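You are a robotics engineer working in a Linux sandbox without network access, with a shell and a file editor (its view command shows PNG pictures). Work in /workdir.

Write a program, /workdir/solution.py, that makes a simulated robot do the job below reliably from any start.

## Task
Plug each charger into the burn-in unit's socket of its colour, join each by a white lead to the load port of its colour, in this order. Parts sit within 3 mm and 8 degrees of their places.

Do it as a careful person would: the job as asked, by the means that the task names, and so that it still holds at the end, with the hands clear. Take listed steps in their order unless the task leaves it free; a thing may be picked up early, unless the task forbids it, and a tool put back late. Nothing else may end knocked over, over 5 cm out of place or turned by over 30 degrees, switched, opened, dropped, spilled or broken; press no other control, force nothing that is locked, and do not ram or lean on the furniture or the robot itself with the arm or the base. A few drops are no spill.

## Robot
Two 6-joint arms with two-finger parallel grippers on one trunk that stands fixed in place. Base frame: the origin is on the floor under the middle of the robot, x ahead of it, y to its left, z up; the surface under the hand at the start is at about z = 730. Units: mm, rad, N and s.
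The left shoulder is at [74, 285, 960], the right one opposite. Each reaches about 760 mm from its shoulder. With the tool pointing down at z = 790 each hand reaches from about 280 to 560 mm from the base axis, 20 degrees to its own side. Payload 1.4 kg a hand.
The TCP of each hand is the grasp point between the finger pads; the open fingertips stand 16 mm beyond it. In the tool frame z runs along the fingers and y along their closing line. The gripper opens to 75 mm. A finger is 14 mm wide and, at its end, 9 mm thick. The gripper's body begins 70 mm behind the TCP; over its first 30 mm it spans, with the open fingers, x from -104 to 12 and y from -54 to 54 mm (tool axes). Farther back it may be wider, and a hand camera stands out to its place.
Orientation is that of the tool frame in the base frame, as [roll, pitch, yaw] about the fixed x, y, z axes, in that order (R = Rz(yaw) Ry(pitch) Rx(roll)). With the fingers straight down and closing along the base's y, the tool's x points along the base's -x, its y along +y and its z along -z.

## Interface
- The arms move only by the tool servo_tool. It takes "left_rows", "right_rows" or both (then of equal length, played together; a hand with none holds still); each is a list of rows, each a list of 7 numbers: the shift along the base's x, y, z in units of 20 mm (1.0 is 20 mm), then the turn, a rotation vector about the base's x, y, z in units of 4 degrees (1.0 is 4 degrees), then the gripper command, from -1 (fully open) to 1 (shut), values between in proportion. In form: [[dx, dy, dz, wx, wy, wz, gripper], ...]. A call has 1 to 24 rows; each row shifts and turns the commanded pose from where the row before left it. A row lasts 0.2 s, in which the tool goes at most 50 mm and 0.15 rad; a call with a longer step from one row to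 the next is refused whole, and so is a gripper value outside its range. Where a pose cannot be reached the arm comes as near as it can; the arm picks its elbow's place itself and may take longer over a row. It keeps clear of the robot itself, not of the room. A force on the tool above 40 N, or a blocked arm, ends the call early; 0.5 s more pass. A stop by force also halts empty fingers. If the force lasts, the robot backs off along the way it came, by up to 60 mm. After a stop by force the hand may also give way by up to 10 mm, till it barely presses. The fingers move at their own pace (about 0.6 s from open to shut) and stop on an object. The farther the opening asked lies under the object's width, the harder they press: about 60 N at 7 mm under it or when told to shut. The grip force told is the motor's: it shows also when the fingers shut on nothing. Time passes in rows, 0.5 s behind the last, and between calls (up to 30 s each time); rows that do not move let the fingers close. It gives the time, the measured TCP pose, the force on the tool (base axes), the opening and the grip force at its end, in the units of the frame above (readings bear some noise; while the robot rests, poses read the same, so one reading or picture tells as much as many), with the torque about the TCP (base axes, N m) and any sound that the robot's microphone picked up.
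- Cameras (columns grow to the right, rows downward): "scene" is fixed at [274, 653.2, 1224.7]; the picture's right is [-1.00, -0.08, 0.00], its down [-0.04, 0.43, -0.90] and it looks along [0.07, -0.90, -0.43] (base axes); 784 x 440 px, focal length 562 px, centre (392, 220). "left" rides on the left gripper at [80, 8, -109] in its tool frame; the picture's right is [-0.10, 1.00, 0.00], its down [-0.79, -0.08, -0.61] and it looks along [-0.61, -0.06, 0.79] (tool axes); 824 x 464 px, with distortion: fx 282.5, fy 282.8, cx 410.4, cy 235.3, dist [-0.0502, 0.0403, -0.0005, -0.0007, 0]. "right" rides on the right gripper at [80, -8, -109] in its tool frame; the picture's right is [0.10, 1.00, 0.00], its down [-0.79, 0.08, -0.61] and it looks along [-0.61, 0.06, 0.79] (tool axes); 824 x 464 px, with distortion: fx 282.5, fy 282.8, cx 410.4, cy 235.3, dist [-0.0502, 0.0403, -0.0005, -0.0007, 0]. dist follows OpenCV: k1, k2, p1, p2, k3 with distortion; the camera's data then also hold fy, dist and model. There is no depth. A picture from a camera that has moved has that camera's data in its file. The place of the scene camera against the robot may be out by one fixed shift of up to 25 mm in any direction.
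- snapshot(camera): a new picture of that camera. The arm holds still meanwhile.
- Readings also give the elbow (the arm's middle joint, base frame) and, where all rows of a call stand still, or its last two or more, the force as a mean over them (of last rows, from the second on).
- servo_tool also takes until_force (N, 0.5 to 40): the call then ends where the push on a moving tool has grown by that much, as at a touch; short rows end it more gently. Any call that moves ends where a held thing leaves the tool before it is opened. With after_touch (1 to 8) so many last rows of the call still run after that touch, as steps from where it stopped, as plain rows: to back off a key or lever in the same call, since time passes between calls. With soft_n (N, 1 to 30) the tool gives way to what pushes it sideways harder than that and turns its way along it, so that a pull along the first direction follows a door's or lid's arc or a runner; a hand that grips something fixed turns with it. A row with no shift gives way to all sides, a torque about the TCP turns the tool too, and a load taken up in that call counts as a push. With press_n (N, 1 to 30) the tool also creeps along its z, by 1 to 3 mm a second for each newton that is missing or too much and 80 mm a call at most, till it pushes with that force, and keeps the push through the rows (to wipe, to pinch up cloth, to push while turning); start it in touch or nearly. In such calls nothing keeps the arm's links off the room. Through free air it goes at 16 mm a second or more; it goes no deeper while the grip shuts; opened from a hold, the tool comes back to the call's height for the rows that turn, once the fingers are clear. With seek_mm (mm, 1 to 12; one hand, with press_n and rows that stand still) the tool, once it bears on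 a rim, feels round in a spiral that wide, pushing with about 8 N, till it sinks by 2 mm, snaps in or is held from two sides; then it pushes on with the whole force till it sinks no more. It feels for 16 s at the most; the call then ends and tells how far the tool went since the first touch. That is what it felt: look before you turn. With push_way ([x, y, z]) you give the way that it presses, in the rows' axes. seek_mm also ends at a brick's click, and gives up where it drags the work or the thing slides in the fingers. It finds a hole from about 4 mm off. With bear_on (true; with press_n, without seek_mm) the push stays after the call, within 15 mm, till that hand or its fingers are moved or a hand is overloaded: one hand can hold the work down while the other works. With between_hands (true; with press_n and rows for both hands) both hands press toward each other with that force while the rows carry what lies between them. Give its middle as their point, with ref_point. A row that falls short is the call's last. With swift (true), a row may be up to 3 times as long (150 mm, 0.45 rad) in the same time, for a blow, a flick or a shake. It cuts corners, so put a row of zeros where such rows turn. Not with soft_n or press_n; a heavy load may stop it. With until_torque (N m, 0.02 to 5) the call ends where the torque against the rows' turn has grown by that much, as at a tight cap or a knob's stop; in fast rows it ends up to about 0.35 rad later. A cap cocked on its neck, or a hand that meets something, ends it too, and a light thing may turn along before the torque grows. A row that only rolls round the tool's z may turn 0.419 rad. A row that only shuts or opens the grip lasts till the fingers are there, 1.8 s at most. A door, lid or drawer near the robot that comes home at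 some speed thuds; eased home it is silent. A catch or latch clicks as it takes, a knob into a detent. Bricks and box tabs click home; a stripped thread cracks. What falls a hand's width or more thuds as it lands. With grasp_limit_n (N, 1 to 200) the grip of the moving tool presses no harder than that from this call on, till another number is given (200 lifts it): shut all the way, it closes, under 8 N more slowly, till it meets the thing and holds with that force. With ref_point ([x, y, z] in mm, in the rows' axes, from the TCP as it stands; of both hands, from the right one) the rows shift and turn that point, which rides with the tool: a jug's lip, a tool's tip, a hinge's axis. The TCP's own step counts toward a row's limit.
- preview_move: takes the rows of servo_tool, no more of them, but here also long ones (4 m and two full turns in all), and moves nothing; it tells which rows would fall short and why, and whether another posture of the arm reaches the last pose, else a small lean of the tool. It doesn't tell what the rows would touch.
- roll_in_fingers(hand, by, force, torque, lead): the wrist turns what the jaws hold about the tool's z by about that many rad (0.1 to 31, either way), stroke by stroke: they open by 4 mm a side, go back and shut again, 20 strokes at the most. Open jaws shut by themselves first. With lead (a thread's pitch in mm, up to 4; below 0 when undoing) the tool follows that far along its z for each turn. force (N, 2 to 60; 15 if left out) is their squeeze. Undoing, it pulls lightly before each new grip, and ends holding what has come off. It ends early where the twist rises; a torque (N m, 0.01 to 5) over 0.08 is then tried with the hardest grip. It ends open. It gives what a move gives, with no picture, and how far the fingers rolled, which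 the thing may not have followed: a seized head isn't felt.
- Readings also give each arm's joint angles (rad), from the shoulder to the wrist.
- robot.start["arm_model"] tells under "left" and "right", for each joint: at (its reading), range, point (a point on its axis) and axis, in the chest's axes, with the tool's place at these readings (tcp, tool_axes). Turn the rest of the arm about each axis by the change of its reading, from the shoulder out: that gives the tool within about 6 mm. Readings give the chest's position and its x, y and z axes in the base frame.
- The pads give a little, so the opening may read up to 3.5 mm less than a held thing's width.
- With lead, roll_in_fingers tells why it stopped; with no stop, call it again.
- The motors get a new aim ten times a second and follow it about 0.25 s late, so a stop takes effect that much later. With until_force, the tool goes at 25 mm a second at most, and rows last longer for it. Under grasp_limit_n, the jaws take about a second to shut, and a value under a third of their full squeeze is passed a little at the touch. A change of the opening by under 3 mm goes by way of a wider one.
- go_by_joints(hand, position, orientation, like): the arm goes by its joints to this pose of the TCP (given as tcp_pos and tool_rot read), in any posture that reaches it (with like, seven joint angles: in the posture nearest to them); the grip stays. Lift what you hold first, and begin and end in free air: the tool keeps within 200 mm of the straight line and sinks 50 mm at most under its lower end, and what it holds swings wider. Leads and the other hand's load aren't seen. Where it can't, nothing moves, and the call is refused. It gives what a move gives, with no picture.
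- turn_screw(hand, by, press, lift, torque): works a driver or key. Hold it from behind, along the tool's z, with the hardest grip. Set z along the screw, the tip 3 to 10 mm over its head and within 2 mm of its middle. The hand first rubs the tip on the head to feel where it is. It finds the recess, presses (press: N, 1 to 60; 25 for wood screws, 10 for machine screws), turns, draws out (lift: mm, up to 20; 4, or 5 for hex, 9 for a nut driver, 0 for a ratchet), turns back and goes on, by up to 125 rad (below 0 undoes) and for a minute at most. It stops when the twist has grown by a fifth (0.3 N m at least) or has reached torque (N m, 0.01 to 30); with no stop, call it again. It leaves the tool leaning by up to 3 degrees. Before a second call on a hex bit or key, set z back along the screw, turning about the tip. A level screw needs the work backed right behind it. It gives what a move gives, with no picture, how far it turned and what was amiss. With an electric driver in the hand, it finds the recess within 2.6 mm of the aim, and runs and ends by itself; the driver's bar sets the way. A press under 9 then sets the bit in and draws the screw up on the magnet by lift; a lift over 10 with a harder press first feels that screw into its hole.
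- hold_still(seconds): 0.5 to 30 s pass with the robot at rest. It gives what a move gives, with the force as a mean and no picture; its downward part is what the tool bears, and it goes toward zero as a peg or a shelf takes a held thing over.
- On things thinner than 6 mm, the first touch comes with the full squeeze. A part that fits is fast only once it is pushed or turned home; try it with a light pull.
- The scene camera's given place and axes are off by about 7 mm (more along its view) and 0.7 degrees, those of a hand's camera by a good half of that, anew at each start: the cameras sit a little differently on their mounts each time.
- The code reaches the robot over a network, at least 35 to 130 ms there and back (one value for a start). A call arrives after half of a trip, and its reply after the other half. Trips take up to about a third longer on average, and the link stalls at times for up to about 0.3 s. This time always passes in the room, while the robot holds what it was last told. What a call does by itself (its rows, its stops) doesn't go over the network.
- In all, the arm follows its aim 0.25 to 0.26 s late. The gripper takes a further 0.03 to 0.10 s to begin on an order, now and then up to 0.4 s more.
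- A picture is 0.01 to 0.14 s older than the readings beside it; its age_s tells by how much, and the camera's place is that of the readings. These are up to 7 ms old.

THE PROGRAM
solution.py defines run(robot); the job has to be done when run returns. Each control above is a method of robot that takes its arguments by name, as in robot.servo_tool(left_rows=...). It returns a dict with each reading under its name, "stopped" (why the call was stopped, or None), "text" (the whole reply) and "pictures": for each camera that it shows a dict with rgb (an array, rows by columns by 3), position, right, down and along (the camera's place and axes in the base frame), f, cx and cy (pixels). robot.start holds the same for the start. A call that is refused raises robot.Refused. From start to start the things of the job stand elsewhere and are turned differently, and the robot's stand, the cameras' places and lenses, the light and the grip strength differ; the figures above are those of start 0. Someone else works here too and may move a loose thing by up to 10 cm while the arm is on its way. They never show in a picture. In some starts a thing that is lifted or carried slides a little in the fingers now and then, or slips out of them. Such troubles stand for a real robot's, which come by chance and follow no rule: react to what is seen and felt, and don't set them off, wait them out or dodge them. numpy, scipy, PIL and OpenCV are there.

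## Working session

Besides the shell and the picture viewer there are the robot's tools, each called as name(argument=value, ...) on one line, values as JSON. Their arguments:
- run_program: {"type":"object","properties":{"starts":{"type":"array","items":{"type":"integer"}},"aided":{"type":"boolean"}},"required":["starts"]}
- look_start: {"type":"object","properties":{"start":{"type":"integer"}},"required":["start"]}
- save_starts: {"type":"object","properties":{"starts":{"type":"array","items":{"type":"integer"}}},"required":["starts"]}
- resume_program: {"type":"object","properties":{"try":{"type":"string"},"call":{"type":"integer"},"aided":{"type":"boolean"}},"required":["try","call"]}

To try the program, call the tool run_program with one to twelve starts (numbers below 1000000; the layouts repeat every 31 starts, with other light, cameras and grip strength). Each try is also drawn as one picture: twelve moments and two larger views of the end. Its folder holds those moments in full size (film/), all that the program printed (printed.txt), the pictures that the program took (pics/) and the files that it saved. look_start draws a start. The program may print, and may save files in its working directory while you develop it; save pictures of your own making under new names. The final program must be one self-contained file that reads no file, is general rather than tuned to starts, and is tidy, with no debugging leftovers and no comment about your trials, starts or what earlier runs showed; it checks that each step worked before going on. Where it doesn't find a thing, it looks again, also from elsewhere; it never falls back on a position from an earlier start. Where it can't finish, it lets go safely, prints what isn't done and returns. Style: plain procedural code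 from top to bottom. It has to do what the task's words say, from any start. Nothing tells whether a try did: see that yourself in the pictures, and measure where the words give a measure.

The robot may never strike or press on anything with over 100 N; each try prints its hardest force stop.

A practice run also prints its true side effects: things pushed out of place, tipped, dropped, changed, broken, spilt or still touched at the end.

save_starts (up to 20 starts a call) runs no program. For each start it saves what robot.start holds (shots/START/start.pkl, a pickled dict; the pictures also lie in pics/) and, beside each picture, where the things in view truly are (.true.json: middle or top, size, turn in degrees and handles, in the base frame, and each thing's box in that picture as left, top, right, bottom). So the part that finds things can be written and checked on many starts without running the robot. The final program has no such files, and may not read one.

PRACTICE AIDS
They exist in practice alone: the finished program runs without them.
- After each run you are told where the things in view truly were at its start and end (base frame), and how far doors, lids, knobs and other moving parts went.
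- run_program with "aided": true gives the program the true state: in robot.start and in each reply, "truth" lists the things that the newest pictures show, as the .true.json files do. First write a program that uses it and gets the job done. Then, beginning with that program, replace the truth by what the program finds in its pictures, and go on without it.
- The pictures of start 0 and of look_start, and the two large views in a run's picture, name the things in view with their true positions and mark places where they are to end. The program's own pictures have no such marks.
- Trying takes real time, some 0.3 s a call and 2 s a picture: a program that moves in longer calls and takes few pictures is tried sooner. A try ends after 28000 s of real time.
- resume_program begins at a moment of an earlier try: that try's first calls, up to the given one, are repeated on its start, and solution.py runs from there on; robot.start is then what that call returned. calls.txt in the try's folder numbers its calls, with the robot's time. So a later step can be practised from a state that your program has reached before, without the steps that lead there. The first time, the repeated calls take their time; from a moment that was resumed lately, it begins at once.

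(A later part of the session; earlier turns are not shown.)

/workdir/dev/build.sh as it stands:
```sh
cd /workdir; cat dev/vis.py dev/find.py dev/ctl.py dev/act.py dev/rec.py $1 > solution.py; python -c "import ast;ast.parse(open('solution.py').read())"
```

```bash
cd /workdir && cat dev/vis.py
```

```text
import cv2
import numpy as np
from scipy.optimize import linear_sum_assignment
from scipy.spatial.transform import Rotation

# ---------------------------------------------------------------- poses

def pose(shift=(0, 0, 0), turn=(0, 0, 0)):
    """A 4 x 4 pose from a shift (mm) and a rotation vector (degrees)."""
    T = np.eye(4)
    T[:3, :3] = Rotation.from_rotvec(np.array(turn, float), degrees=True).as_matrix()
    T[:3, 3] = shift
    return T


def inv(T):
    return np.linalg.inv(T)


def apply(T, points):
    return np.asarray(points, float) @ T[:3, :3].T + T[:3, 3]


def six(T):
    """Shift and rotation vector of a pose, as six numbers."""
    return np.r_[T[:3, 3], Rotation.from_matrix(T[:3, :3]).as_rotvec(degrees=True)]


def raised(T, height):
    return pose((0, 0, height)) @ T


def heading_of(T):
    return np.degrees(np.arctan2(T[1, 0], T[0, 0]))


def unit_length(v):
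    return v / np.maximum(np.linalg.norm(v, axis=-1, keepdims=True), 1e-9)

# ---------------------------------------------------------------- pictures

def project(pic, points):
    """Pixels of points given in the camera's frame."""
    z = np.maximum(points[..., 2], 5.0)
    x, y = np.clip(points[..., 0] / z, -3, 3), np.clip(points[..., 1] / z, -3, 3)
    k1, k2, p1, p2, k3 = pic["dist"]
    r2 = x * x + y * y
    radial = 1 + r2 * (k1 + r2 * (k2 + r2 * k3))
    u = x * radial + 2 * p1 * x * y + p2 * (r2 + 2 * x * x)
    v = y * radial + p1 * (r2 + 2 * y * y) + 2 * p2 * x * y
    return np.stack([pic["f"] * u + pic["cx"] - 0.5, pic["fy"] * v + pic["cy"] - 0.5], -1)


def rays(pic, pixels):
    """Directions of sight through pixels, in the camera's frame."""
    lens = np.array([[pic["f"], 0, pic["cx"] - 0.5], [0, pic["fy"], pic["cy"] - 0.5], [0, 0, 1]])
    flat = cv2.undistortPoints(np.array(pixels, float).reshape(-1, 1, 2), lens, np.array(pic["dist"], float))
    return np.c_[flat.reshape(-1, 2), np.ones(len(flat))]


def sample(image, pixels):
    """Values of an image at a two-dimensional array of pixels."""
    pixels = pixels.astype(np.float32)
    return cv2.remap(image, pixels[..., 0], pixels[..., 1], cv2.INTER_CUBIC, borderMode=cv2.BORDER_REPLICATE)


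def in_view(pic, pixels):
    """Which pixels lie in the picture and aren't hidden by the hand."""
    rows, columns = pic["clear"].shape
    u, v = np.moveaxis(np.clip(np.round(pixels), 0, (columns - 1, rows - 1)).astype(int), -1, 0)
    return pic["clear"][v, u]


def add_layers(pic):
    """Grey images in each of which one kind of surface stands out bright."""
    rgb = cv2.GaussianBlur(pic["rgb"].astype(np.float32), (0, 0), 0.6)
    r, g, b = cv2.split(rgb)
    low, high = np.minimum(np.minimum(r, g), b), np.maximum(np.maximum(r, g), b)
    mat = np.median(r[:150] / (g[:150] + 1))
    pic["light"] = np.median(high[:150]) + 1
    pic["on mat"] = (r < (mat + 1) / 2 * g) & (b < g)
    pic["layers"] = {"white": low, "off mat": 2 * np.maximum(r - mat * g, 0), "bright": high, "dark": -high,
                     "yellow": r - b, "orange": r - b, "pink": r - g, "purple": b - g, "blue": b - g}
    pic["clear"] = np.pad(np.ones(np.subtract(g.shape, 6), bool), 3)


def paint(image, pixels, value):
    cv2.fillConvexPoly(image, cv2.convexHull(np.round(pixels).astype(np.int32)), float(value))


def hide(pic, bodies):
    """Mark what convex bodies cover; their corners are in the camera's frame."""
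    hidden = np.zeros(pic["clear"].shape, np.uint8)
    for corners in bodies:
        paint(hidden, project(pic, corners), 1)
    pic["clear"] = pic["clear"] & (cv2.dilate(hidden, np.ones((3, 3))) == 0)


def hide_hand(pic, tool, opening):
    fingers = [(part + (0, opening / 2, 0)) * (1, side, 1) for part in (FINGERTIP, FINGER_ROOT) for side in (-1, 1)]
    hide(pic, [apply(tool, corners) for corners in fingers + [PALM]])

# ---------------------------------------------------------------- outlines

def rectangle(x, y, z, width, height, corner, step, hole=False):
    """Points on the straight sides of a rectangle across x, and their outward directions."""
    points, outward = [], []
    for side in (-1, 1):
        for length, along, out in ((width, (0, 1, 0), (0, 0, side * height / 2)), (height, (0, 0, 1), (0, side * width / 2, 0))):
            n = max(2, round((length - 2 * corner) / step))
            t = ((np.arange(n) + 0.5) / n - 0.5) * (length - 2 * corner)
            points.append(np.add((x, y, z), out) + np.outer(t, along))
            outward.append(np.tile(np.sign(out), (n, 1)))
    return np.vstack(points), np.vstack(outward) * (-1.0 if hole else 1.0)


def flat_edges(pic, T, points, outward):
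    """Edges that are drawn on a face across x: their points and their outward directions in the picture."""
    here = project(pic, apply(T, points))
    along = project(pic, apply(T, points + 0.1 * np.cross(outward, (1, 0, 0)))) - here
    out = project(pic, apply(T, points + 0.1 * outward)) - here
    normals = unit_length(along[:, ::-1] * (1, -1))
    return points, normals * np.sign(np.sum(normals * out, 1))[:, None]


def silhouette(pic, T, vertices, step=1.5):
    """The outline of a convex body: its points and their outward directions in the picture."""
    pixels = project(pic, apply(T, vertices))
    ring = cv2.convexHull(pixels.astype(np.float32), returnPoints=False).ravel()
    sides = np.roll(pixels[ring], -1, 0) - pixels[ring]
    lengths = np.linalg.norm(sides, axis=1)
    ends = np.cumsum(lengths)
    at = np.linspace(0, ends[-1], int(np.clip(ends[-1] / step, 12, 300)), endpoint=False)
    k = np.searchsorted(ends, at, side="right")
    rest = ((ends[k] - at) / lengths[k])[:, None]
    points = vertices[ring[k]] * rest + vertices[np.roll(ring, -1)[k]] * (1 - rest)
    return points, unit_length(sides[k][:, ::-1] * (1, -1))


def rounded_body(rings, width, height, corner):
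    """Vertices of a body along x with a rounded cross-section; rings holds (x, inset)."""
    angles = np.radians(np.linspace(0, 90, 7 if corner > 4 else 4))
    vertices = []
    for x, inset in rings:
        radius = max(corner - inset, 0.0)
        y = width / 2 - inset - radius + radius * np.cos(angles)
        z = height / 2 - inset - radius + radius * np.sin(angles)
        vertices += [np.c_[np.full(len(y), x), sy * y, sz * z] for sy in (-1, 1) for sz in (-1, 1)]
    return np.vstack(vertices)


def find_edges(pic, layer, pixels, normals, reach):
    """For each outline point: how far out the layer drops most steeply, and by how much per pixel."""
    steps = np.arange(-reach - 1, reach + 1.01, 0.5)
    profile = sample(pic["layers"][layer], pixels[:, None] + steps[:, None] * normals[:, None])
    drop = profile[:, :-2] - profile[:, 2:]
    peak = (drop[:, 1:-1] >= drop[:, :-2]) & (drop[:, 1:-1] > drop[:, 2:])
    steps = steps[2:-2]
    merit = drop[:, 1:-1] * peak * (1 - 0.5 * (steps / reach) ** 2)
    if layer in ("white", "off mat"):
        merit = merit / (profile[:, 4:] + 10)
    k = np.argmax(merit, axis=1)
    i = np.arange(len(k))
    before, top, after = drop[i, k], drop[i, k + 1], drop[i, k + 2]
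    between = np.clip(0.5 * (before - after) / np.minimum(before - 2 * top + after, -1e-6), -1, 1)
    return steps[k] + 0.5 * between, top * peak[i, k] * in_view(pic, pixels)


def fit(pic, outline, T, expected, spread, reaches):
    """Refine the pose T of a thing in the camera's frame till its outline lies on the picture's edges.

    The thing is expected at a pose, give or take spread (mm and degrees, in its own axes).
    Returns the pose and the share of the outline that agrees with the picture.
    """
    nudges = [pose(v[:3], v[3:]) for v in 0.01 * np.eye(6)]
    spread = np.array(spread, float)
    for reach in reaches:
        points, normals, targets, weights, shown = [], [], [], [], 0
        for layer, X, N in outline(pic, T):
            if len(X):
                pixels = project(pic, apply(T, X))
                shift, drop = find_edges(pic, layer, pixels, N, reach)
                shown += in_view(pic, pixels).sum()
                points.append(X), normals.append(N), targets.append(pixels + shift[:, None] * N)
                weights.append(np.clip((drop - 2.5) / 6, 0, 1))
        X, N, target, weight = np.vstack(points), np.vstack(normals), np.vstack(targets), np.concatenate(weights)
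        for scale in (reach / 2, reach / 4, max(reach / 6, 0.35)):
            pixels = project(pic, apply(T, X))
            miss = np.sum((target - pixels) * N, 1)
            J = np.stack([np.sum((project(pic, apply(T @ d, X)) - pixels) * N, 1) / 0.01 for d in nudges], 1)
            w = weight / (1 + (miss / scale) ** 2) ** 2
            step = np.linalg.solve(J.T @ (J * w[:, None]) + np.diag(spread ** -2),
                                   J.T @ (w * miss) - six(inv(expected) @ T) / spread ** 2)
            T = T @ pose(step[:3], step[3:])
    return T, np.sum(weight * (np.abs(miss) < 0.7)) / max(shown, 30)

# ---------------------------------------------------------------- the things' shapes

BAY_PITCH = 104.0
LOAD_OFFSET = -48.1
PORT_HEIGHT = 26.7
UNIT_LEFT, UNIT_RIGHT, UNIT_TOP = 250, -290, 74.3
BAYS = [(2 - k) * BAY_PITCH for k in range(5)]
HUES = {"orange": 22, "yellow": 48, "blue": 220, "purple": 275, "pink": 340}
CHARGER_LENGTH = 44.1
PLUG_LENGTH = 25.0
SIZES = {"charger": (38.0, 20.0), "wide": (17.0, 11.0), "narrow": (13.0, 10.0)}
LENGTHS = {"charger": CHARGER_LENGTH, "wide": PLUG_LENGTH, "narrow": PLUG_LENGTH}
TIPS = {"charger": 16.0, "wide": 9.0, "narrow": 6.5}


def joined(pieces):
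    return np.vstack([p[0] for p in pieces]), np.vstack([p[1] for p in pieces])


PLATE_EDGES = joined([edge for y in BAYS for edge in (
    rectangle(0, y, PORT_HEIGHT, 46.4, 26.5, 4.5, 4), rectangle(0, y + LOAD_OFFSET, PORT_HEIGHT, 20.5, 16.2, 3, 3),
    rectangle(0, y - 6.35, PORT_HEIGHT, 2.7, 7.6, 1, 3, True), rectangle(0, y + 6.35, PORT_HEIGHT, 2.7, 7.6, 1, 3, True),
    rectangle(0, y + LOAD_OFFSET, PORT_HEIGHT, 9.65, 3.6, 1.2, 2, True))]
    + [(np.array([(0, y, UNIT_TOP) for y in range(-284, 250, 7)]), np.tile((0, 0, -1.0), (77, 1)))])
PANEL_EDGES = joined([rectangle(0, y - 18.1, PORT_HEIGHT + 4.15, 96.2, 52.0, 5, 6) for y in BAYS])
CHARGER_BODY = rounded_body([(0, 2), (-0.6, 0.6), (-2, 0), (3 - CHARGER_LENGTH, 0)], 39.1, 20.1, 10.05)
CHARGER_CAP = rounded_body([(3 - CHARGER_LENGTH, 1.3), (0.5 - CHARGER_LENGTH, 1.3), (-CHARGER_LENGTH, 1.8)], 39.1, 20.1, 10.05)
CHARGER_PORT = rectangle(-CHARGER_LENGTH, 0, 0, 13.0, 5.3, 0.7, 0.7, True)
PLUG_RINGS = [(0, 1.5), (-0.45, 0.45), (-1.5, 0), (1.5 - PLUG_LENGTH, 0), (0.45 - PLUG_LENGTH, 0.45), (-PLUG_LENGTH, 1.5)]
PLUG_BODIES = {kind: rounded_body(PLUG_RINGS, *SIZES[kind], 1.5) for kind in ("wide", "narrow")}
PLUG_TIPS = {"wide": rounded_body([(0, 0), (8.6, 0)], 11.8, 4.5, 0.3), "narrow": rounded_body([(0, 0), (6.4, 0)], 8.2, 2.5, 1.2)}
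PLUG_TAIL = rounded_body([(-PLUG_LENGTH, 0), (-PLUG_LENGTH - 10, 0.9)], 7, 7, 3.5)
FINGERTIP = np.array([(6.5, 0, 16), (6.5, 2.6, 16), (-6.5, 0, 16), (-6.5, 2.6, 16), (-21, 0, -8), (8.5, 0, -8), (8.5, 8, -8)])
FINGER_ROOT = np.array([(-21, 0, -8), (8.5, 0, -8), (8.5, 8, -8), (11, 22, -45), (13, 22, -72), (13, 0, -72), (-70, 0, -60)])
PALM = np.array([(x, y, z) for x, z in ((12, -70), (22, -115), (-20, -70)) for y in (-37, 37)])


def box_of(kind, margin=0.0):
    """The corners of a part's body, whose front is at x = 0."""
    y, z = np.divide(SIZES[kind], 2) + margin
    return np.array([(x, sy * y, sz * z) for x in (margin, -LENGTHS[kind] - margin) for sy in (-1, 1) for sz in (-1, 1)])


def unit_outline(pic, T):
    return [("white", *flat_edges(pic, T, *PLATE_EDGES)), ("bright", *flat_edges(pic, T, *PANEL_EDGES))]


def charger_outline(colour):
    def outline(pic, T):
        X, N = silhouette(pic, T, CHARGER_BODY)
        body = X[:, 0] > 3.5 - CHARGER_LENGTH
        if inv(T)[0, 3] > -CHARGER_LENGTH - 10:
            return [(colour, X, N)]
        Y, M = silhouette(pic, T, CHARGER_CAP)
        cap = Y[:, 0] < 0.6 - CHARGER_LENGTH
        return [(colour, X[body], N[body]), ("white", Y[cap], M[cap]), ("white", *flat_edges(pic, T, *CHARGER_PORT))]
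    return outline


def plug_outline(kind, layer):
    def outline(pic, T):
        pieces = [silhouette(pic, T, body, 1.2) for body in (PLUG_BODIES[kind], PLUG_TIPS[kind], PLUG_TAIL)]
        pixels = [project(pic, apply(T, X)) for X, N in pieces]
        edges = []
        for k, (X, N) in enumerate(pieces):
            free = X[:, 0] > -PLUG_LENGTH - 8
            for j in {0, 1, 2} - {k}:
                outside = np.max(pixels[k] @ pieces[j][1].T - np.sum(pixels[j] * pieces[j][1], 1), axis=1)
                free &= outside > (1 if k else -0.7)
            edges.append((X[free], N[free]))
        return [(layer, *joined(edges))]
    return outline


def outline_of(thing, layer="white"):
    return charger_outline(thing["colour"]) if thing["kind"] == "charger" else plug_outline(thing["kind"], layer)


def finger_outline(opening):
    def outline(pic, T):
        edges = [silhouette(pic, T, (FINGERTIP + (0, opening / 2, 0)) * (1, side, 1), 0.7) for side in (-1, 1)]
        return [("dark", X[X[:, 2] > -5], N[X[:, 2] > -5]) for X, N in edges]
    return outline


def slide_onto(pic, outline, T, span, rolls=(0,)):
    """Swing a pose about the camera, by up to span degrees, to where its outline meets the most edges."""
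    swings = np.arange(-span, span + 0.1, 0.5)
    turns = np.array([(a, b, c) for a in swings for b in swings for c in rolls])
    score = -0.1 * np.sum(turns ** 2, 1)
    for layer, X, N in outline(pic, T):
        pixels = project(pic, apply(T, X))
        seen = in_view(pic, pixels)
        if seen.any():
            per_degree = np.array([project(pic, apply(pose(turn=axis) @ T, X[seen])) - pixels[seen] for axis in np.eye(3)])
            spots, image = pixels[seen] + np.tensordot(turns, per_degree, 1), pic["layers"][layer]
            score += np.clip(sample(image, spots - 1.6 * N[seen]) - sample(image, spots + 1.6 * N[seen]), -10, 20).sum(1)
    return pose(turn=turns[np.argmax(score)]) @ T


def told_camera(pic):
    """The camera's pose in the base frame, as the robot tells it."""
    T = pose(pic["position"])
    T[:3, :3] = Rotation.from_matrix(np.column_stack([pic["right"], pic["down"], pic["along"]])).as_matrix()
    return T


def socket_plates(pic, facing):
    """Middles, in the camera's frame, of the pale plates that show two slots."""
    found = []
    for level in np.geomspace(30, 220, 14):
        contours, tree = cv2.findContours(np.uint8(pic["layers"]["white"] > level), cv2.RETR_CCOMP, cv2.CHAIN_APPROX_NONE)
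        holes = np.bincount(tree[0][:, 3] + 1, minlength=len(contours) + 1)[1:] if contours else []
        for k in np.flatnonzero(np.equal(holes, 2)):
            sight = rays(pic, contours[k])
            hull = cv2.convexHull(np.float32(sight[:, :2]))
            area = cv2.contourArea(np.float32(sight[:, :2]))
            if area * pic["f"] ** 2 > 200 and area > 0.9 * cv2.contourArea(hull):
                m = cv2.moments(hull)
                ray = np.array([m["m10"] / m["m00"], m["m01"] / m["m00"], 1])
                place = ray * np.sqrt(1130 * abs(ray @ facing) / area)
                if all(np.linalg.norm(place - other) > 40 for other in found):
                    found.append(place)
    return found


def search_unit(pic):
    """The unit's pose in the camera's frame, found without knowing where it stands, and how well it fits."""
    ahead, left, up = told_camera(pic)[:3, :3]
    plates = sorted(socket_plates(pic, ahead), key=lambda p: -p @ left)
    best = (None, 0.0)
    for k, first in enumerate(plates):
        for last in plates[k + 1:]:
            apart = np.linalg.norm(first - last) / BAY_PITCH
            bays = round(apart)
            y = unit_length(first - last)
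            if not 1 <= bays <= 4 or abs(apart / bays - 1) > 0.12 or y @ left < 0.85:
                continue
            T = np.eye(4)
            x = unit_length(np.cross(y, up))
            T[:3, :3] = np.column_stack([x, y, np.cross(x, y)])
            for bay in BAYS[:5 - bays]:
                T[:3, 3] = first * bays / apart - T[:3, :3] @ (0, bay, PORT_HEIGHT)
                result = fit(pic, unit_outline, T, T, (30, 30, 30, 5, 5, 8), (5, 3, 2, 1.5))
                best = max(best, result, key=lambda r: r[1])
    return best
```

```bash
cd /workdir && cat dev/find.py; cat dev/rec.py
```

```text
# ---------------------------------------------------------------- finding things on the table

MAP_CORNER = np.array([-380, -420])
MAP_POINTS = np.dstack(np.mgrid[0:380, 0:860]) + MAP_CORNER
MAP_X, MAP_Y = MAP_POINTS[..., 0], MAP_POINTS[..., 1]


def top_view(pic, image, height):
    """An image laid onto a level plane: one cell a millimetre, rows along the unit's x, columns along its y."""
    points = apply(inv(pic["camera"]), np.dstack([MAP_POINTS, np.full(MAP_X.shape, height)]))
    pixels = project(pic, points)
    seen = in_view(pic, pixels) & (np.linalg.norm(points, axis=2) < np.minimum(2.2 * points[..., 2], 520))
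    return sample(np.float32(image), pixels) * seen


def on_map(image, points):
    """Values of a map under points of the unit's frame."""
    cells = np.clip(np.round(points[..., :2] - MAP_CORNER), 0, np.subtract(MAP_X.shape, 1)).astype(int)
    return image[cells[..., 0], cells[..., 1]]


def paleness(pic):
    """From 0 on the mat to 1 on white things, whatever the light."""
    surround = cv2.medianBlur(np.uint8(pic["layers"]["bright"]), 61).astype(np.float32)
    return np.clip(pic["layers"]["white"] / np.clip(surround, 0.6 * pic["light"], 1.3 * pic["light"]) - 0.7, 0, 1)


def lying(kind, x, y, heading):
    return pose((x, y, SIZES[kind][1] / 2), (0, 0, heading))


def middle_of(thing):
    return apply(thing["pose"], (-LENGTHS[thing["kind"]] / 2, 0, 0))


def best_lying(pic, guesses):
    """Of several guesses at a lying thing, the one that fits the picture best, with its pose refined."""
    results = []
    for guess in guesses:
        length = LENGTHS[guess["kind"]]
        expected = inv(pic["camera"]) @ guess["pose"] @ pose((length / 2, 0, 0))
        T, share = fit(pic, outline_of(guess, "off mat"), expected, expected, (15, 15, 0.7, 0.5, 0.5, 12), (6, 5, 4, 3, 2, 1.5))
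        axis = project(pic, apply(T, np.linspace((-length - 20, 0, 0), (20, 0, 0), 20)))
        merit = share * (1 + in_view(pic, axis).mean()) / 2
        if guess["kind"] == "charger":  # Its white cap tells the back from the front.
            cap = project(pic, apply(T, np.linspace((1 - length, -8, 8.5), (1 - length, 8, 8.5), 9)))[None]
            low, high = (sample(pic["layers"][layer], cap) for layer in ("white", "bright"))
            merit += 0.5 * np.mean(np.clip((2 * low - high) / pic["light"], 0, 1) * in_view(pic, cap))
        results.append(dict(guess, pose=pic["camera"] @ T, share=share, merit=merit))
    return max(results, key=lambda thing: thing["merit"])


def plug_pattern(heading):
    """What a plug and the first of its cable look like from above, about the middle of its body."""
    x, y = np.moveaxis(np.dstack(np.mgrid[-36:37, -36:37]) @ pose(turn=(0, 0, heading))[:2, :2], 2, 0)
    y = np.abs(y)
    body, cable = (np.abs(x) < 12) & (y < 5.5), (x < -13) & (x > -32) & (y < 2.5)
    around = (np.abs(x) < 12) & (y > 12) & (y < 16) | (x < -19) & (x > -32) & (y > 6) & (y < 11) | (x > 26) & (x < 34) & (y < 6)
    return np.float32(0.65 * body / body.sum() + 0.35 * cable / cable.sum() - 0.7 * around / around.sum())


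def find_plugs(pic):
    """The plugs that lie in view."""
    pale = top_view(pic, paleness(pic), 7)
    matches = np.array([cv2.filter2D(pale, -1, plug_pattern(heading)) for heading in range(0, 360, 10)])
    best = matches.max(0)
    found = []
    for i, j in np.argwhere((best > 0.7) & (best == cv2.dilate(best, np.ones((13, 13)))) & (MAP_X < -12)):
        heading = 10 * np.argmax(matches[:, i, j])
        found.append(best_lying(pic, [{"kind": kind, "pose": lying(kind, *MAP_POINTS[i, j], heading)} for kind in PLUG_BODIES]))
    return found


def hue_offset(rgb, hue):
    hsv = cv2.cvtColor(np.float32(rgb), cv2.COLOR_RGB2HSV)
    return np.where(hsv[..., 1] > 0.2, np.abs((hsv[..., 0] - hue + 180) % 360 - 180), 180)


def find_chargers(pic, colour):
    """The chargers of a colour that lie in view."""
    patches = (top_view(pic, hue_offset(pic["rgb"], HUES[colour]) < 16, 14) > 0.5) & (MAP_X < -8)
    patches = cv2.morphologyEx(np.uint8(patches), cv2.MORPH_OPEN, np.ones((9, 9)))
    stats, middles = cv2.connectedComponentsWithStats(patches)[2:]
    found = []
    for area, middle in zip(stats[1:, cv2.CC_STAT_AREA], middles[1:, ::-1] + MAP_CORNER):
        if 700 < area < 4000:
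            found.append(best_lying(pic, [{"kind": "charger", "colour": colour, "pose": lying("charger", *middle, heading)}
                                          for heading in range(0, 360, 30)]))
    return found


def bay_colours(pic):
    """The colour of each bay's panel, from left to right."""
    spots = np.array([[(0, y + across, up) for across in range(-60, 25, 3) for up in (39, 53)] for y in BAYS])
    pixels = project(pic, apply(inv(pic["camera"]), spots))
    rgb, seen = sample(pic["rgb"], pixels), in_view(pic, pixels)
    votes = np.array([np.sum((hue_offset(rgb, hue) < 16) & seen, 1) for hue in HUES.values()])
    return [list(HUES)[k] for k in linear_sum_assignment(votes.T, maximize=True)[1]]


def cable_tracks(pic, plug):
    """Where smooth white tracks of about a lead's length end that start at a plug: x, y, heading and cost."""
    pale = cv2.GaussianBlur(top_view(pic, paleness(pic), 2), (0, 0), 1)
    eye = pic["camera"][:3, 3]
    behind = apply(plug, [(-PLUG_LENGTH - 6, 0, 0), (-PLUG_LENGTH - 10, 0, 0)]) - eye
    first, second = (eye + behind * (2 - eye[2]) / behind[:, 2:])[:, :2]
    tracks = np.array([[*second, np.arctan2(*(second - first)[::-1]), 0]])
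    bends = np.radians([-28, -14, -6, 0, 6, 14, 28])
    ends = []
    for length in range(0, 285, 3):
        bend = np.tile(bends, len(tracks))
        tracks = np.repeat(tracks, len(bends), 0)
        tracks[:, 2] += bend
        tracks[:, :2] += 3 * np.c_[np.cos(tracks[:, 2]), np.sin(tracks[:, 2])]
        tracks[:, 3] += 1 - np.minimum(on_map(pale, tracks) / 0.6, 1) + 4 * bend ** 2
        tracks = tracks[np.argsort(tracks[:, 3])]
        distinct = np.unique(np.round(tracks[:, :3] / (2, 2, 0.2)), axis=0, return_index=True)[1]
        tracks = tracks[np.sort(distinct)[:800]]
        if length > 175:
            ends.append(tracks)
    return np.vstack(ends)


def lead_cost(tracks, plug):
    """How far the best of these tracks is from being a cable that runs into this lying plug."""
    apart = np.linalg.norm(tracks[:, :2] - apply(plug, (-PLUG_LENGTH - 10, 0, 0))[:2], axis=1)
    askew = 1 - np.cos(tracks[:, 2] - np.radians(heading_of(plug)))
    return np.min(tracks[:, 3] + np.maximum(apart - 3, 0) / 2 + 10 * askew)


def paint_thing(image, thing, margin, value):
    corners = apply(thing["pose"], box_of(thing["kind"], margin))
    paint(image, (corners[:, :2] - MAP_CORNER)[:, ::-1], value)


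def height_map(table, leave_out):
    """How high things stand on the table, all but one."""
    heights = table["clutter"].copy()
    for thing in sorted(table["lying"] + table["plugged"], key=lambda thing: thing["pose"][2, 3]):
        if thing is not leave_out:
            paint_thing(heights, thing, 1, thing["pose"][2, 3] + SIZES[thing["kind"]][1] / 2)
    return heights


def read_table(pics, colours, plugged):
    """What pictures from above show: the lying things, the bare mat and the height of whatever else is there."""
    found = []
    for pic in pics:
        hide(pic, [apply(inv(pic["camera"]) @ part["pose"], box_of(part["kind"], 1.5)) for part in plugged])
        found += find_plugs(pic) + [thing for colour in colours for thing in find_chargers(pic, colour)]
    things = []
    for thing in sorted(found, key=lambda t: -t["merit"]):
        apart = [np.linalg.norm(middle_of(thing) - middle_of(other)) / SIZES[other["kind"]][0] for other in things]
        if thing["share"] > 0.4 and thing["merit"] > (0.8 if "colour" in thing else 0.55) and min(apart, default=1) > 0.75:
            things.append(thing)
    seen = np.any([top_view(pic, pic["clear"], 0) > 0.5 for pic in pics], 0)
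    bare = np.any([cv2.erode(top_view(pic, pic["on mat"], 0), np.ones((5, 5))) > 0.5 for pic in pics], 0)
    beside = (MAP_Y > UNIT_LEFT) | (MAP_Y < UNIT_RIGHT)
    bulky = cv2.morphologyEx(np.uint8(seen & ~bare & beside), cv2.MORPH_OPEN, np.ones((25, 25)))
    for thing in things:
        bulky[np.linalg.norm(MAP_POINTS - middle_of(thing)[:2], axis=2) < 40] = 0
    clutter = bulky * (30 + cv2.distanceTransform(bulky, cv2.DIST_L2, 3))
    clutter[-1, ~beside[-1]] = UNIT_TOP
    P_("  table", show({"pics": pics, "lying": things, "plugged": plugged, "bare": bare, "clutter": clutter}))  #D
    return {"pics": pics, "lying": things, "plugged": plugged, "bare": bare, "clutter": clutter}


def free_places(table, thing, near, least_x, keep_clear):
    """A few places with room for a thing and the fingers, best first, none before the sockets at keep_clear."""
    kind, bare = thing["kind"], np.uint8(table["bare"])
    paint_thing(bare, dict(thing, pose=thing["pose"] @ pose((TIPS[kind], 0, 0))), 6, 1)
    paint_thing(bare, thing, 9, 1)
    bare[height_map(table, thing) > 0] = 0
    cost = np.linalg.norm((MAP_POINTS - near) * (1.5, 1), axis=2) + np.linalg.norm(MAP_POINTS - thing["pose"][:2, 3], axis=2) / 4
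    for aside, ahead, penalty in ((21, 12, 50), (14, 6, 100), (4, 2, np.inf)):
        left, behind = int(SIZES[kind][0] / 2 + aside), int(LENGTHS[kind] + 4)
        kernel = np.ones((behind + int(TIPS[kind] + ahead), 2 * left))
        cost[cv2.erode(bare, kernel, anchor=(left, behind)) == 0] += penalty
    cost[(MAP_X < least_x) | (MAP_X > -28) | (MAP_Y > UNIT_LEFT - 22) | (MAP_Y < UNIT_RIGHT)] = np.inf
    for y in keep_clear:
        cost[(np.abs(MAP_Y - y) < 52) & (MAP_X > -105)] = np.inf
    places = []
    while len(places) < 6 and np.isfinite(cost.min()):
        places.append((cost.min(), MAP_POINTS.reshape(-1, 2)[np.argmin(cost)]))
        cost[np.linalg.norm(MAP_POINTS - places[-1][1], axis=2) < 35] = np.inf
    return places

import pickle, time, os, traceback
np.set_printoptions(precision=1, suppress=True, linewidth=250)
class Rec:
    def __init__(s,robot):
        s.robot=robot; s.start=robot.start; s.Refused=robot.Refused; s.log=[]; s.n=0; s.t=0; s.moved=None; s.last=robot.start
    def __getattr__(s,name):
        f=getattr(s.robot,name)
        def call(**k):
            r=f(**k); s.n+=1; s.last=r; s.t=r.get('time_s',s.t); s.moved=r if name=='servo_tool' else s.moved
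            s.log.append((name,k,{a:(b if a!='pictures' else {c:{x:y for x,y in p.items() if x!='rgb'} for c,p in b.items()}) for a,b in r.items()}))
            if s.n>LIMIT[0]: raise SystemError('call limit')
            return r
        return call
LIMIT=[1100]
def save_state(name,rb,**k):
    arms=k['arms']; k['arms']={h:{x:y for x,y in a.items() if x not in('robot','other')} for h,a in arms.items()}
    pickle.dump(k,open(name+'.pkl','wb')); P_('STATE',name,'call',rb.n)
def load_state(f,rb):
    k=pickle.load(open(f,'rb'))
    for a in k['arms'].values(): a['robot']=rb
    A=k['arms']; A['left']['other'],A['right']['other']=A['right'],A['left']
    return k
work=run
def run(robot):
    rb=Rec(robot)
    try: work(rb)
    except Exception: P_(traceback.format_exc()); print('EXC')
    finally: pickle.dump((dict(rb.start,pictures=None),rb.log),open('log.pkl','wb')); P_('END',rb.n,rb.t)
LOG=[]
def P_(*a):
    if not LOG: LOG.append(open('out.txt','w'))
    print(*a,file=LOG[0],flush=True)
def note(rb):
    return ' | '.join(l for l in rb.moved['text'].split('\n') if not l.startswith(('left_','right_','chest','right joints','left joints','time_s')))
NT=[0]
def show(table):
    NT[0]+=1
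    pickle.dump(dict(table,pics=[{k:v for k,v in p.items() if k not in('layers','on mat')} for p in table['pics']],clutter=np.uint8(np.minimum(table['clutter'],255))),open('table%02d.pkl'%NT[0],'wb'))
    return '#%d '%NT[0]+' '.join('%s(%d,%d,%d)%d'%(t.get('colour',t['kind'])[:2],*t['pose'][:2,3],heading_of(t['pose']),100*t['share']) for t in sorted(table['lying'],key=lambda t:(t['kind']!='charger',-t['pose'][1,3])))
def truth_near(arm,T):
    ts=[t for t in arm['robot'].last.get('truth',[]) if 'lead' not in t['name']]
    if not ts: return ''
    p=in_base(arm,T@pose((-12,0,0)))[:3,3]; t=min(ts,key=lambda t:np.linalg.norm(t['centre']-p))
    return '%s%s y%s t%s'%(t['name'][:2],[int(v) for v in t['centre']],t.get('yaw',0)+90,t.get('tilt')) if np.linalg.norm(t['centre']-p)<45 else ''
```

```bash
cd /workdir && bash dev/build.sh && python -m pyflakes solution.py 2>/dev/null | head; wc -l solution.py; cat dev/dv.py; cat dev/cmdlog.py; ls runs | tail -20; df -h /workdir | tail -1
```

```text
1153 solution.py
import sys,json,pickle,glob
sys.path.insert(0,'/workdir/dev')
exec(open('/workdir/dev/vis.py').read()); exec(open('/workdir/dev/find.py').read()); exec(open('/workdir/dev/ctl.py').read()); exec(open('/workdir/dev/act.py').read()); P_=print
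from montage import montage
np.set_printoptions(precision=2, suppress=True, linewidth=200)
def load(f):
    d=json.load(open(f[:-4]+'.json')); d['rgb']=cv2.imread(f)[:,:,::-1].copy()
    for k in ('position','right','down','along'): d[k]=np.array(d[k],float)
    add_layers(d); return d
def overlay(pic,items,s=6,pad=14,size=None,gamma=0.8):
    P=[project(pic,apply(T,X)) for T,X in items]
    A=np.vstack(P); A=A[in_picture(pic,A,0)]
    lo=np.maximum(A.min(0)-pad,0).astype(int); hi=(A.max(0)+pad).astype(int)
    im=pic['rgb'][lo[1]:hi[1],lo[0]:hi[0],::-1]
    if size: s=min(size[0]/im.shape[1],size[1]/im.shape[0])
    im=cv2.resize((255*(im/255.)**gamma).astype('u1'),None,fx=s,fy=s,interpolation=cv2.INTER_CUBIC)
    for k,p in enumerate(P):
        for u in p: cv2.circle(im,tuple((((u-lo+0.5)*s-0.5)*16).astype(int).tolist()),16,[(0,0,255),(255,255,0),(0,255,0),(255,0,255)][k%4],-1,cv2.LINE_AA,4)
    return im[::-1,::-1].copy()
import os
def pics_of(run):
    """call number -> picture file"""
    calls=[int(l.split()[0]) for l in open('/workdir/runs/%s/calls.txt'%run) if 'snapshot' in l]
    fs=sorted((f for f in os.listdir('/workdir/runs/%s/pics'%run) if f.endswith('.png') and not f.startswith('000_')),key=lambda f:int(f.split('_')[0]))
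    return {c:'/workdir/runs/%s/pics/%s'%(run,f) for c,f in zip(calls[-len(fs):],fs)}
def crop(pic,c,half=(40,35),s=5,marks=(),label='',gamma=0.75):
    c=np.round(c).astype(int); lo=c-half
    M=np.float32([[s,0,(0.5-lo[0])*s-0.5],[0,s,(0.5-lo[1])*s-0.5]])
    im=cv2.warpAffine((255*(pic['rgb'][:,:,::-1]/255.)**gamma).astype('u1'),M,(2*half[0]*s,2*half[1]*s),flags=cv2.INTER_CUBIC)
    for k,p in enumerate(marks):
        for u in p: cv2.circle(im,tuple((((u-lo+0.5)*s-0.5)*16).astype(int).tolist()),18,[(0,0,255),(255,255,0),(0,255,0),(255,0,255)][k%4],-1,cv2.LINE_AA,4)
    im=im[::-1,::-1].copy(); cv2.putText(im,label,(4,14),0,0.5,(0,255,255),1); return im
def table_of(run,n):
    T=pickle.load(open('/workdir/runs/%s/table%02d.pkl'%(run,n),'rb'))
    for p in T['pics']:
        c=p['clear']; add_layers(p); p['clear']=c
    T['clutter']=np.float32(T['clutter'])
    return T
import sys; sys.path.insert(0,'/workdir/dev')
exec(open('/workdir/dev/dv.py').read())
np.set_printoptions(precision=1)
def rd(r,h):
    T=pose(r[h+'_tcp_pos']); T[:3,:3]=Rotation.from_euler('xyz',r[h+'_tool_rot']).as_matrix(); return T
def trace(run):
    st,log=pickle.load(open('/workdir/runs/%s/log.pkl'%run,'rb'))
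    aim={h:rd(st,h) for h in ('left','right')}; out={}
    for n,(name,k,r) in enumerate(log,1):
        if name!='servo_tool': continue
        h='left' if 'left_rows' in k else 'right'; rows=np.array(k[h+'_rows']); before=aim[h].copy()
        for row in rows:
            T=aim[h].copy(); T[:3,3]+=row[:3]*20; T[:3,:3]=pose(turn=row[3:6]*4)[:3,:3]@T[:3,:3]; aim[h]=T
        out[n]=dict(h=h,aim=aim[h].copy(),before=before,read=rd(r,h),F=np.array(r[h+'_contact_force']),r=r,rows=rows)
        if r['stopped'] or 'out of reach' in r['text']: aim[h]=rd(r,h)
    return out
if __name__=='__main__':
    o=trace(sys.argv[1])
    for a in sys.argv[2:]:
        lo,hi=map(int,a.split('-'))
        for n in range(lo,hi+1):
            if n in o:
                c=o[n]; print(n,c['h'][0],len(c['rows']),'aim',c['aim'][:3,3],'read-aim',c['read'][:3,3]-c['aim'][:3,3],six(c['read']@inv(c['aim']))[3:],'F',c['F'],str(c['r']['stopped'])[:30],'OOR'*('out of reach' in c['r']['text']))
        print()
010_start6
011_start0
011_start1
011_start6
012_start0
012_start1
012_start6
013_start10
013_start11
013_start12
013_start2
013_start3
013_start4
013_start5
013_start7
013_start8
013_start9
014_start0
014_start1
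014_start6
/dev/vda        252G  4.0G   78G   5% /
```

run_program(starts=[0,1,2,3,4,6], aided=true)

```text
start 0: the program ran to its end; ended at 2290 s after 1101 calls; force stops 5, the hardest at 70 N; side effects: none; picture: runs/015_start0/film.png
truly, at the start (base frame, mm): yellow charger middle [513.0, -128.0, 740.0], turned -67.0 degrees; blue charger middle [503.0, -332.0, 740.0], turned -87.0 degrees; orange charger middle [493.0, 44.0, 740.0], turned -122.0 degrees; purple charger middle [507.0, -26.0, 740.0], turned -87.0 degrees; pink charger middle [516.0, -240.0, 740.0], turned -94.0 degrees; white lead middle [381.0, 133.0, 733.0]; wide usb plug middle [463.0, 146.0, 735.0], turned -96.0 degrees; narrow usb plug middle [457.0, 104.0, 735.0], turned -96.0 degrees; white lead middle [312.0, -32.0, 733.0]; wide usb plug middle [379.0, 16.0, 735.0], turned -69.0 degrees; narrow usb plug middle [393.0, -24.0, 735.0], turned -69.0 degrees; white lead middle [319.0, -143.0, 733.0]; wide usb plug middle [401.0, -134.0, 735.0], turned -99.0 degrees; narrow usb plug middle [393.0, -175.0, 735.0], turned -99.0 degrees; white lead middle [317.0, -255.0, 733.0]; wide usb plug middle [393.0, -220.0, 735.0], turned -81.0 degrees
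truly, at the end (base frame, mm): yellow charger middle [556.0, 96.0, 757.0], turned -90.0 degrees; blue charger middle [556.0, -8.0, 757.0], turned -91.0 degrees; orange charger middle [555.0, -112.0, 757.0], turned -90.0 degrees; purple charger middle [556.0, -216.0, 757.0], turned -90.0 degrees; pink charger middle [556.0, -320.0, 757.0], turned -90.0 degrees; white lead middle [367.0, 72.0, 733.0]; wide usb plug middle [437.0, 67.0, 736.0], turned -107.0 degrees; narrow usb plug middle [445.0, 94.0, 735.0], turned -65.0 degrees; white lead middle [460.0, -47.0, 747.0]; wide usb plug middle [511.0, -7.0, 759.0], turned -91.0 degrees; narrow usb plug middle [555.0, -56.0, 757.0], turned -90.0 degrees; white lead middle [460.0, -152.0, 747.0]; wide usb plug middle [511.0, -111.0, 758.0], turned -90.0 degrees; narrow usb plug middle [555.0, -160.0, 757.0], turned -90.0 degrees; white lead middle [460.0, -255.0, 747.0]; wide usb plug middle [511.0, -216.0, 758.0], turned -90.0 degrees
EXC

start 1: the program ran to its end; ended at 2075 s after 1013 calls; force stops 0; side effects: none; picture: runs/015_start1/film.png
truly, at the start (base frame, mm): yellow charger middle [433.0, -155.0, 740.0], turned -87.0 degrees; blue charger middle [458.0, -397.0, 740.0], turned -89.0 degrees; orange charger middle [464.0, 29.0, 740.0], turned -109.0 degrees; purple charger middle [455.0, -90.0, 740.0], turned -78.0 degrees; pink charger middle [459.0, -292.0, 740.0], turned -114.0 degrees; white lead middle [278.0, 44.0, 733.0]; wide usb plug middle [342.0, 96.0, 735.0], turned -66.0 degrees; narrow usb plug middle [358.0, 57.0, 735.0], turned -66.0 degrees; white lead middle [290.0, -66.0, 733.0]; wide usb plug middle [372.0, -74.0, 735.0], turned -111.0 degrees; narrow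 usb plug middle [355.0, -113.0, 735.0], turned -111.0 degrees; white lead middle [238.0, -194.0, 733.0]; wide usb plug middle [315.0, -165.0, 735.0], turned -85.0 degrees; narrow usb plug middle [317.0, -207.0, 735.0], turned -85.0 degrees; white lead middle [276.0, -251.0, 733.0]; wide usb plug middle [358.0, -248.0, 735.0], turned -103.0 degrees
truly, at the end (base frame, mm): yellow charger middle [506.0, 46.0, 757.0], turned -90.0 degrees; blue charger middle [506.0, -58.0, 757.0], turned -90.0 degrees; orange charger middle [505.0, -162.0, 757.0], turned -91.0 degrees; purple charger middle [506.0, -266.0, 757.0], turned -90.0 degrees; pink charger middle [505.0, -370.0, 757.0], turned -90.0 degrees; white lead middle [372.0, 12.0, 749.0]; wide usb plug middle [462.0, 46.0, 756.0], turned -90.0 degrees; narrow usb plug middle [396.0, -1.0, 740.0], turned -98.0 degrees; white lead middle [410.0, -98.0, 744.0]; wide usb plug middle [462.0, -58.0, 756.0], turned -89.0 degrees; narrow usb plug middle [505.0, -106.0, 757.0], turned -90.0 degrees; white lead middle [410.0, -199.0, 746.0]; wide usb plug middle [462.0, -161.0, 758.0], turned -91.0 degrees; narrow usb plug middle [505.0, -210.0, 758.0], turned -90.0 degrees; white lead middle [410.0, -304.0, 745.0]; wide usb plug middle [462.0, -266.0, 758.0], turned -90.0 degrees
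Not done: the yellow charger is not joined to its load port.

start 2: the program ran to its end; ended at 2330 s after 1101 calls; force stops 0; side effects: lead c is still touched; picture: runs/015_start2/film.png
truly, at the start (base frame, mm): yellow charger middle [491.0, -94.0, 740.0], turned -83.0 degrees; blue charger middle [518.0, -328.0, 740.0], turned -100.0 degrees; orange charger middle [496.0, 70.0, 740.0], turned -112.0 degrees; purple charger middle [491.0, -32.0, 740.0], turned -88.0 degrees; pink charger middle [506.0, -230.0, 740.0], turned -67.0 degrees; white lead middle [333.0, 80.0, 733.0]; wide usb plug middle [416.0, 79.0, 735.0], turned -106.0 degrees; narrow usb plug middle [403.0, 39.0, 735.0], turned -106.0 degrees; white lead middle [334.0, -54.0, 733.0]; wide usb plug middle [405.0, -11.0, 735.0], turned -74.0 degrees; narrow usb plug middle [415.0, -52.0, 735.0], turned -74.0 degrees; white lead middle [327.0, -145.0, 733.0]; wide usb plug middle [398.0, -104.0, 735.0], turned -76.0 degrees; narrow usb plug middle [408.0, -145.0, 735.0], turned -76.0 degrees; white lead middle [319.0, -241.0, 733.0]; wide usb plug middle [392.0, -202.0, 735.0], turned -77.0 degrees
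truly, at the end (base frame, mm): yellow charger middle [555.0, 96.0, 757.0], turned -90.0 degrees; blue charger middle [556.0, -8.0, 757.0], turned -90.0 degrees; orange charger middle [556.0, -112.0, 757.0], turned -90.0 degrees; purple charger middle [556.0, -216.0, 757.0], turned -90.0 degrees; pink charger middle [556.0, -320.0, 757.0], turned -90.0 degrees; white lead middle [451.0, 59.0, 747.0]; wide usb plug middle [510.0, 96.0, 758.0], turned -90.0 degrees; narrow usb plug middle [542.0, 48.0, 757.0], turned -89.0 degrees; white lead middle [460.0, -46.0, 744.0]; wide usb plug middle [512.0, -8.0, 756.0], turned -90.0 degrees; narrow usb plug middle [555.0, -56.0, 757.0], turned -90.0 degrees; white lead middle [411.0, -107.0, 739.0]; wide usb plug middle [512.0, -112.0, 756.0], turned -90.0 degrees; narrow usb plug middle [441.0, -162.0, 735.0], turned -97.0 degrees; white lead middle [461.0, -256.0, 746.0]; wide usb plug middle [512.0, -216.0, 758.0], turned -90.0 degrees
EXC

start 3: the program ran to its end; ended at 1444 s after 718 calls; force stops 2, the hardest at 55 N; side effects: none; picture: runs/015_start3/film.png
truly, at the start (base frame, mm): yellow charger middle [486.0, -138.0, 740.0], turned -99.0 degrees; blue charger middle [500.0, -321.0, 740.0], turned -51.0 degrees; orange charger middle [488.0, 66.0, 740.0], turned -92.0 degrees; purple charger middle [497.0, -58.0, 740.0], turned -119.0 degrees; pink charger middle [522.0, -251.0, 740.0], turned -91.0 degrees; white lead middle [336.0, 95.0, 733.0]; wide usb plug middle [409.0, 135.0, 735.0], turned -76.0 degrees; narrow usb plug middle [417.0, 93.0, 735.0], turned -76.0 degrees; white lead middle [342.0, -22.0, 733.0]; wide usb plug middle [421.0, 0.0, 735.0], turned -89.0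 degrees; narrow usb plug middle [420.0, -42.0, 735.0], turned -89.0 degrees; white lead middle [310.0, -124.0, 733.0]; wide usb plug middle [391.0, -113.0, 735.0], turned -97.0 degrees; narrow usb plug middle [385.0, -154.0, 735.0], turned -97.0 degrees; white lead middle [332.0, -227.0, 733.0]; wide usb plug middle [410.0, -201.0, 735.0], turned -87.0 degrees
truly, at the end (base frame, mm): yellow charger middle [556.0, 96.0, 756.0], turned -90.0 degrees; blue charger middle [556.0, -8.0, 757.0], turned -90.0 degrees; orange charger middle [556.0, -112.0, 757.0], turned -90.0 degrees; purple charger middle [556.0, -216.0, 757.0], turned -89.0 degrees; pink charger middle [556.0, -320.0, 757.0], turned -91.0 degrees; white lead middle [459.0, 60.0, 744.0]; wide usb plug middle [511.0, 96.0, 754.0], turned -89.0 degrees; narrow usb plug middle [555.0, 48.0, 757.0], turned -90.0 degrees; white lead middle [460.0, -48.0, 747.0]; wide usb plug middle [512.0, -8.0, 758.0], turned -90.0 degrees; narrow usb plug middle [555.0, -56.0, 757.0], turned -90.0 degrees; white lead middle [460.0, -152.0, 747.0]; wide usb plug middle [512.0, -112.0, 758.0], turned -90.0 degrees; narrow usb plug middle [555.0, -160.0, 757.0], turned -90.0 degrees; white lead middle [460.0, -257.0, 747.0]; wide usb plug middle [512.0, -217.0, 757.0], turned -89.0 degrees
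All five chargers are plugged in and joined to their load ports.

start 4: the program ran to its end; ended at 1592 s after 1101 calls; force stops 2, the hardest at 40 N; side effects: none; picture: runs/015_start4/film.png
truly, at the start (base frame, mm): yellow charger middle [446.0, -225.0, 740.0], turned -106.0 degrees; blue charger middle [454.0, -414.0, 740.0], turned -77.0 degrees; orange charger middle [468.0, -42.0, 740.0], turned -98.0 degrees; purple charger middle [441.0, -133.0, 740.0], turned -90.0 degrees; pink charger middle [466.0, -336.0, 740.0], turned -112.0 degrees; white lead middle [261.0, -81.0, 733.0]; wide usb plug middle [317.0, -21.0, 735.0], turned -59.0 degrees; narrow usb plug middle [338.0, -58.0, 735.0], turned -59.0 degrees; white lead middle [240.0, -169.0, 733.0]; wide usb plug middle [309.0, -124.0, 735.0], turned -72.0 degrees; narrow usb plug middle [321.0, -164.0, 735.0], turned -72.0 degrees; white lead middle [292.0, -276.0, 732.0]; wide usb plug middle [358.0, -231.0, 735.0], turned -65.0 degrees; narrow usb plug middle [375.0, -269.0, 735.0], turned -65.0 degrees; white lead middle [248.0, -354.0, 733.0]; wide usb plug middle [311.0, -301.0, 735.0], turned -65.0 degrees
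truly, at the end (base frame, mm): yellow charger middle [505.0, -4.0, 756.0], turned -91.0 degrees; blue charger middle [454.0, -414.0, 740.0], turned -77.0 degrees; orange charger middle [488.0, -67.0, 740.0], turned -125.0 degrees; purple charger middle [441.0, -133.0, 740.0], turned -90.0 degrees; pink charger middle [466.0, -336.0, 740.0], turned -112.0 degrees; white lead middle [261.0, -81.0, 733.0]; wide usb plug middle [317.0, -21.0, 735.0], turned -59.0 degrees; narrow usb plug middle [338.0, -58.0, 735.0], turned -59.0 degrees; white lead middle [240.0, -169.0, 733.0]; wide usb plug middle [309.0, -124.0, 735.0], turned -72.0 degrees; narrow usb plug middle [321.0, -164.0, 735.0], turned -72.0 degrees; white lead middle [292.0, -276.0, 732.0]; wide usb plug middle [358.0, -231.0, 735.0], turned -65.0 degrees; narrow usb plug middle [375.0, -269.0, 735.0], turned -65.0 degrees; white lead middle [248.0, -354.0, 733.0]; wide usb plug middle [311.0, -301.0, 735.0], turned -65.0 degrees
EXC

start 6: the program ran to its end; ended at 1868 s after 1050 calls; force stops 4, the hardest at 47 N; side effects: none; picture: runs/015_start6/film.png
truly, at the start (base frame, mm): yellow charger middle [502.0, -122.0, 740.0], turned -74.0 degrees; blue charger middle [500.0, -338.0, 740.0], turned -110.0 degrees; orange charger middle [489.0, 42.0, 740.0], turned -68.0 degrees; purple charger middle [500.0, -46.0, 740.0], turned -71.0 degrees; pink charger middle [517.0, -244.0, 740.0], turned -90.0 degrees; white lead middle [363.0, 111.0, 733.0]; wide usb plug middle [438.0, 144.0, 735.0], turned -82.0 degrees; narrow usb plug middle [443.0, 102.0, 735.0], turned -82.0 degrees; white lead middle [327.0, -19.0, 733.0]; wide usb plug middle [405.0, 8.0, 735.0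], turned -86.0 degrees; narrow usb plug middle [407.0, -34.0, 735.0], turned -86.0 degrees; white lead middle [316.0, -128.0, 733.0]; wide usb plug middle [398.0, -123.0, 735.0], turned -102.0 degrees; narrow usb plug middle [388.0, -164.0, 735.0], turned -102.0 degrees; white lead middle [338.0, -255.0, 733.0]; wide usb plug middle [416.0, -229.0, 735.0], turned -87.0 degrees
truly, at the end (base frame, mm): yellow charger middle [556.0, 96.0, 757.0], turned -90.0 degrees; blue charger middle [556.0, -8.0, 757.0], turned -90.0 degrees; orange charger middle [553.0, -112.0, 756.0], turned -90.0 degrees; purple charger middle [556.0, -216.0, 757.0], turned -90.0 degrees; pink charger middle [556.0, -320.0, 757.0], turned -90.0 degrees; white lead middle [363.0, 111.0, 733.0]; wide usb plug middle [438.0, 144.0, 735.0], turned -82.0 degrees; narrow usb plug middle [443.0, 102.0, 735.0], turned -82.0 degrees; white lead middle [459.0, 56.0, 750.0]; wide usb plug middle [512.0, 96.0, 758.0], turned -90.0 degrees; narrow usb plug middle [553.0, 48.0, 758.0], turned -89.0 degrees; white lead middle [482.0, -16.0, 785.0]; wide usb plug middle [512.0, -7.0, 756.0], turned -93.0 degrees; narrow usb plug middle [555.0, -56.0, 757.0], turned -91.0 degrees; white lead middle [460.0, -253.0, 745.0]; wide usb plug middle [512.0, -215.0, 757.0], turned -90.0 degrees
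Not done: the orange charger is not plugged in.
Not done: the orange charger is not joined to its load port.
```

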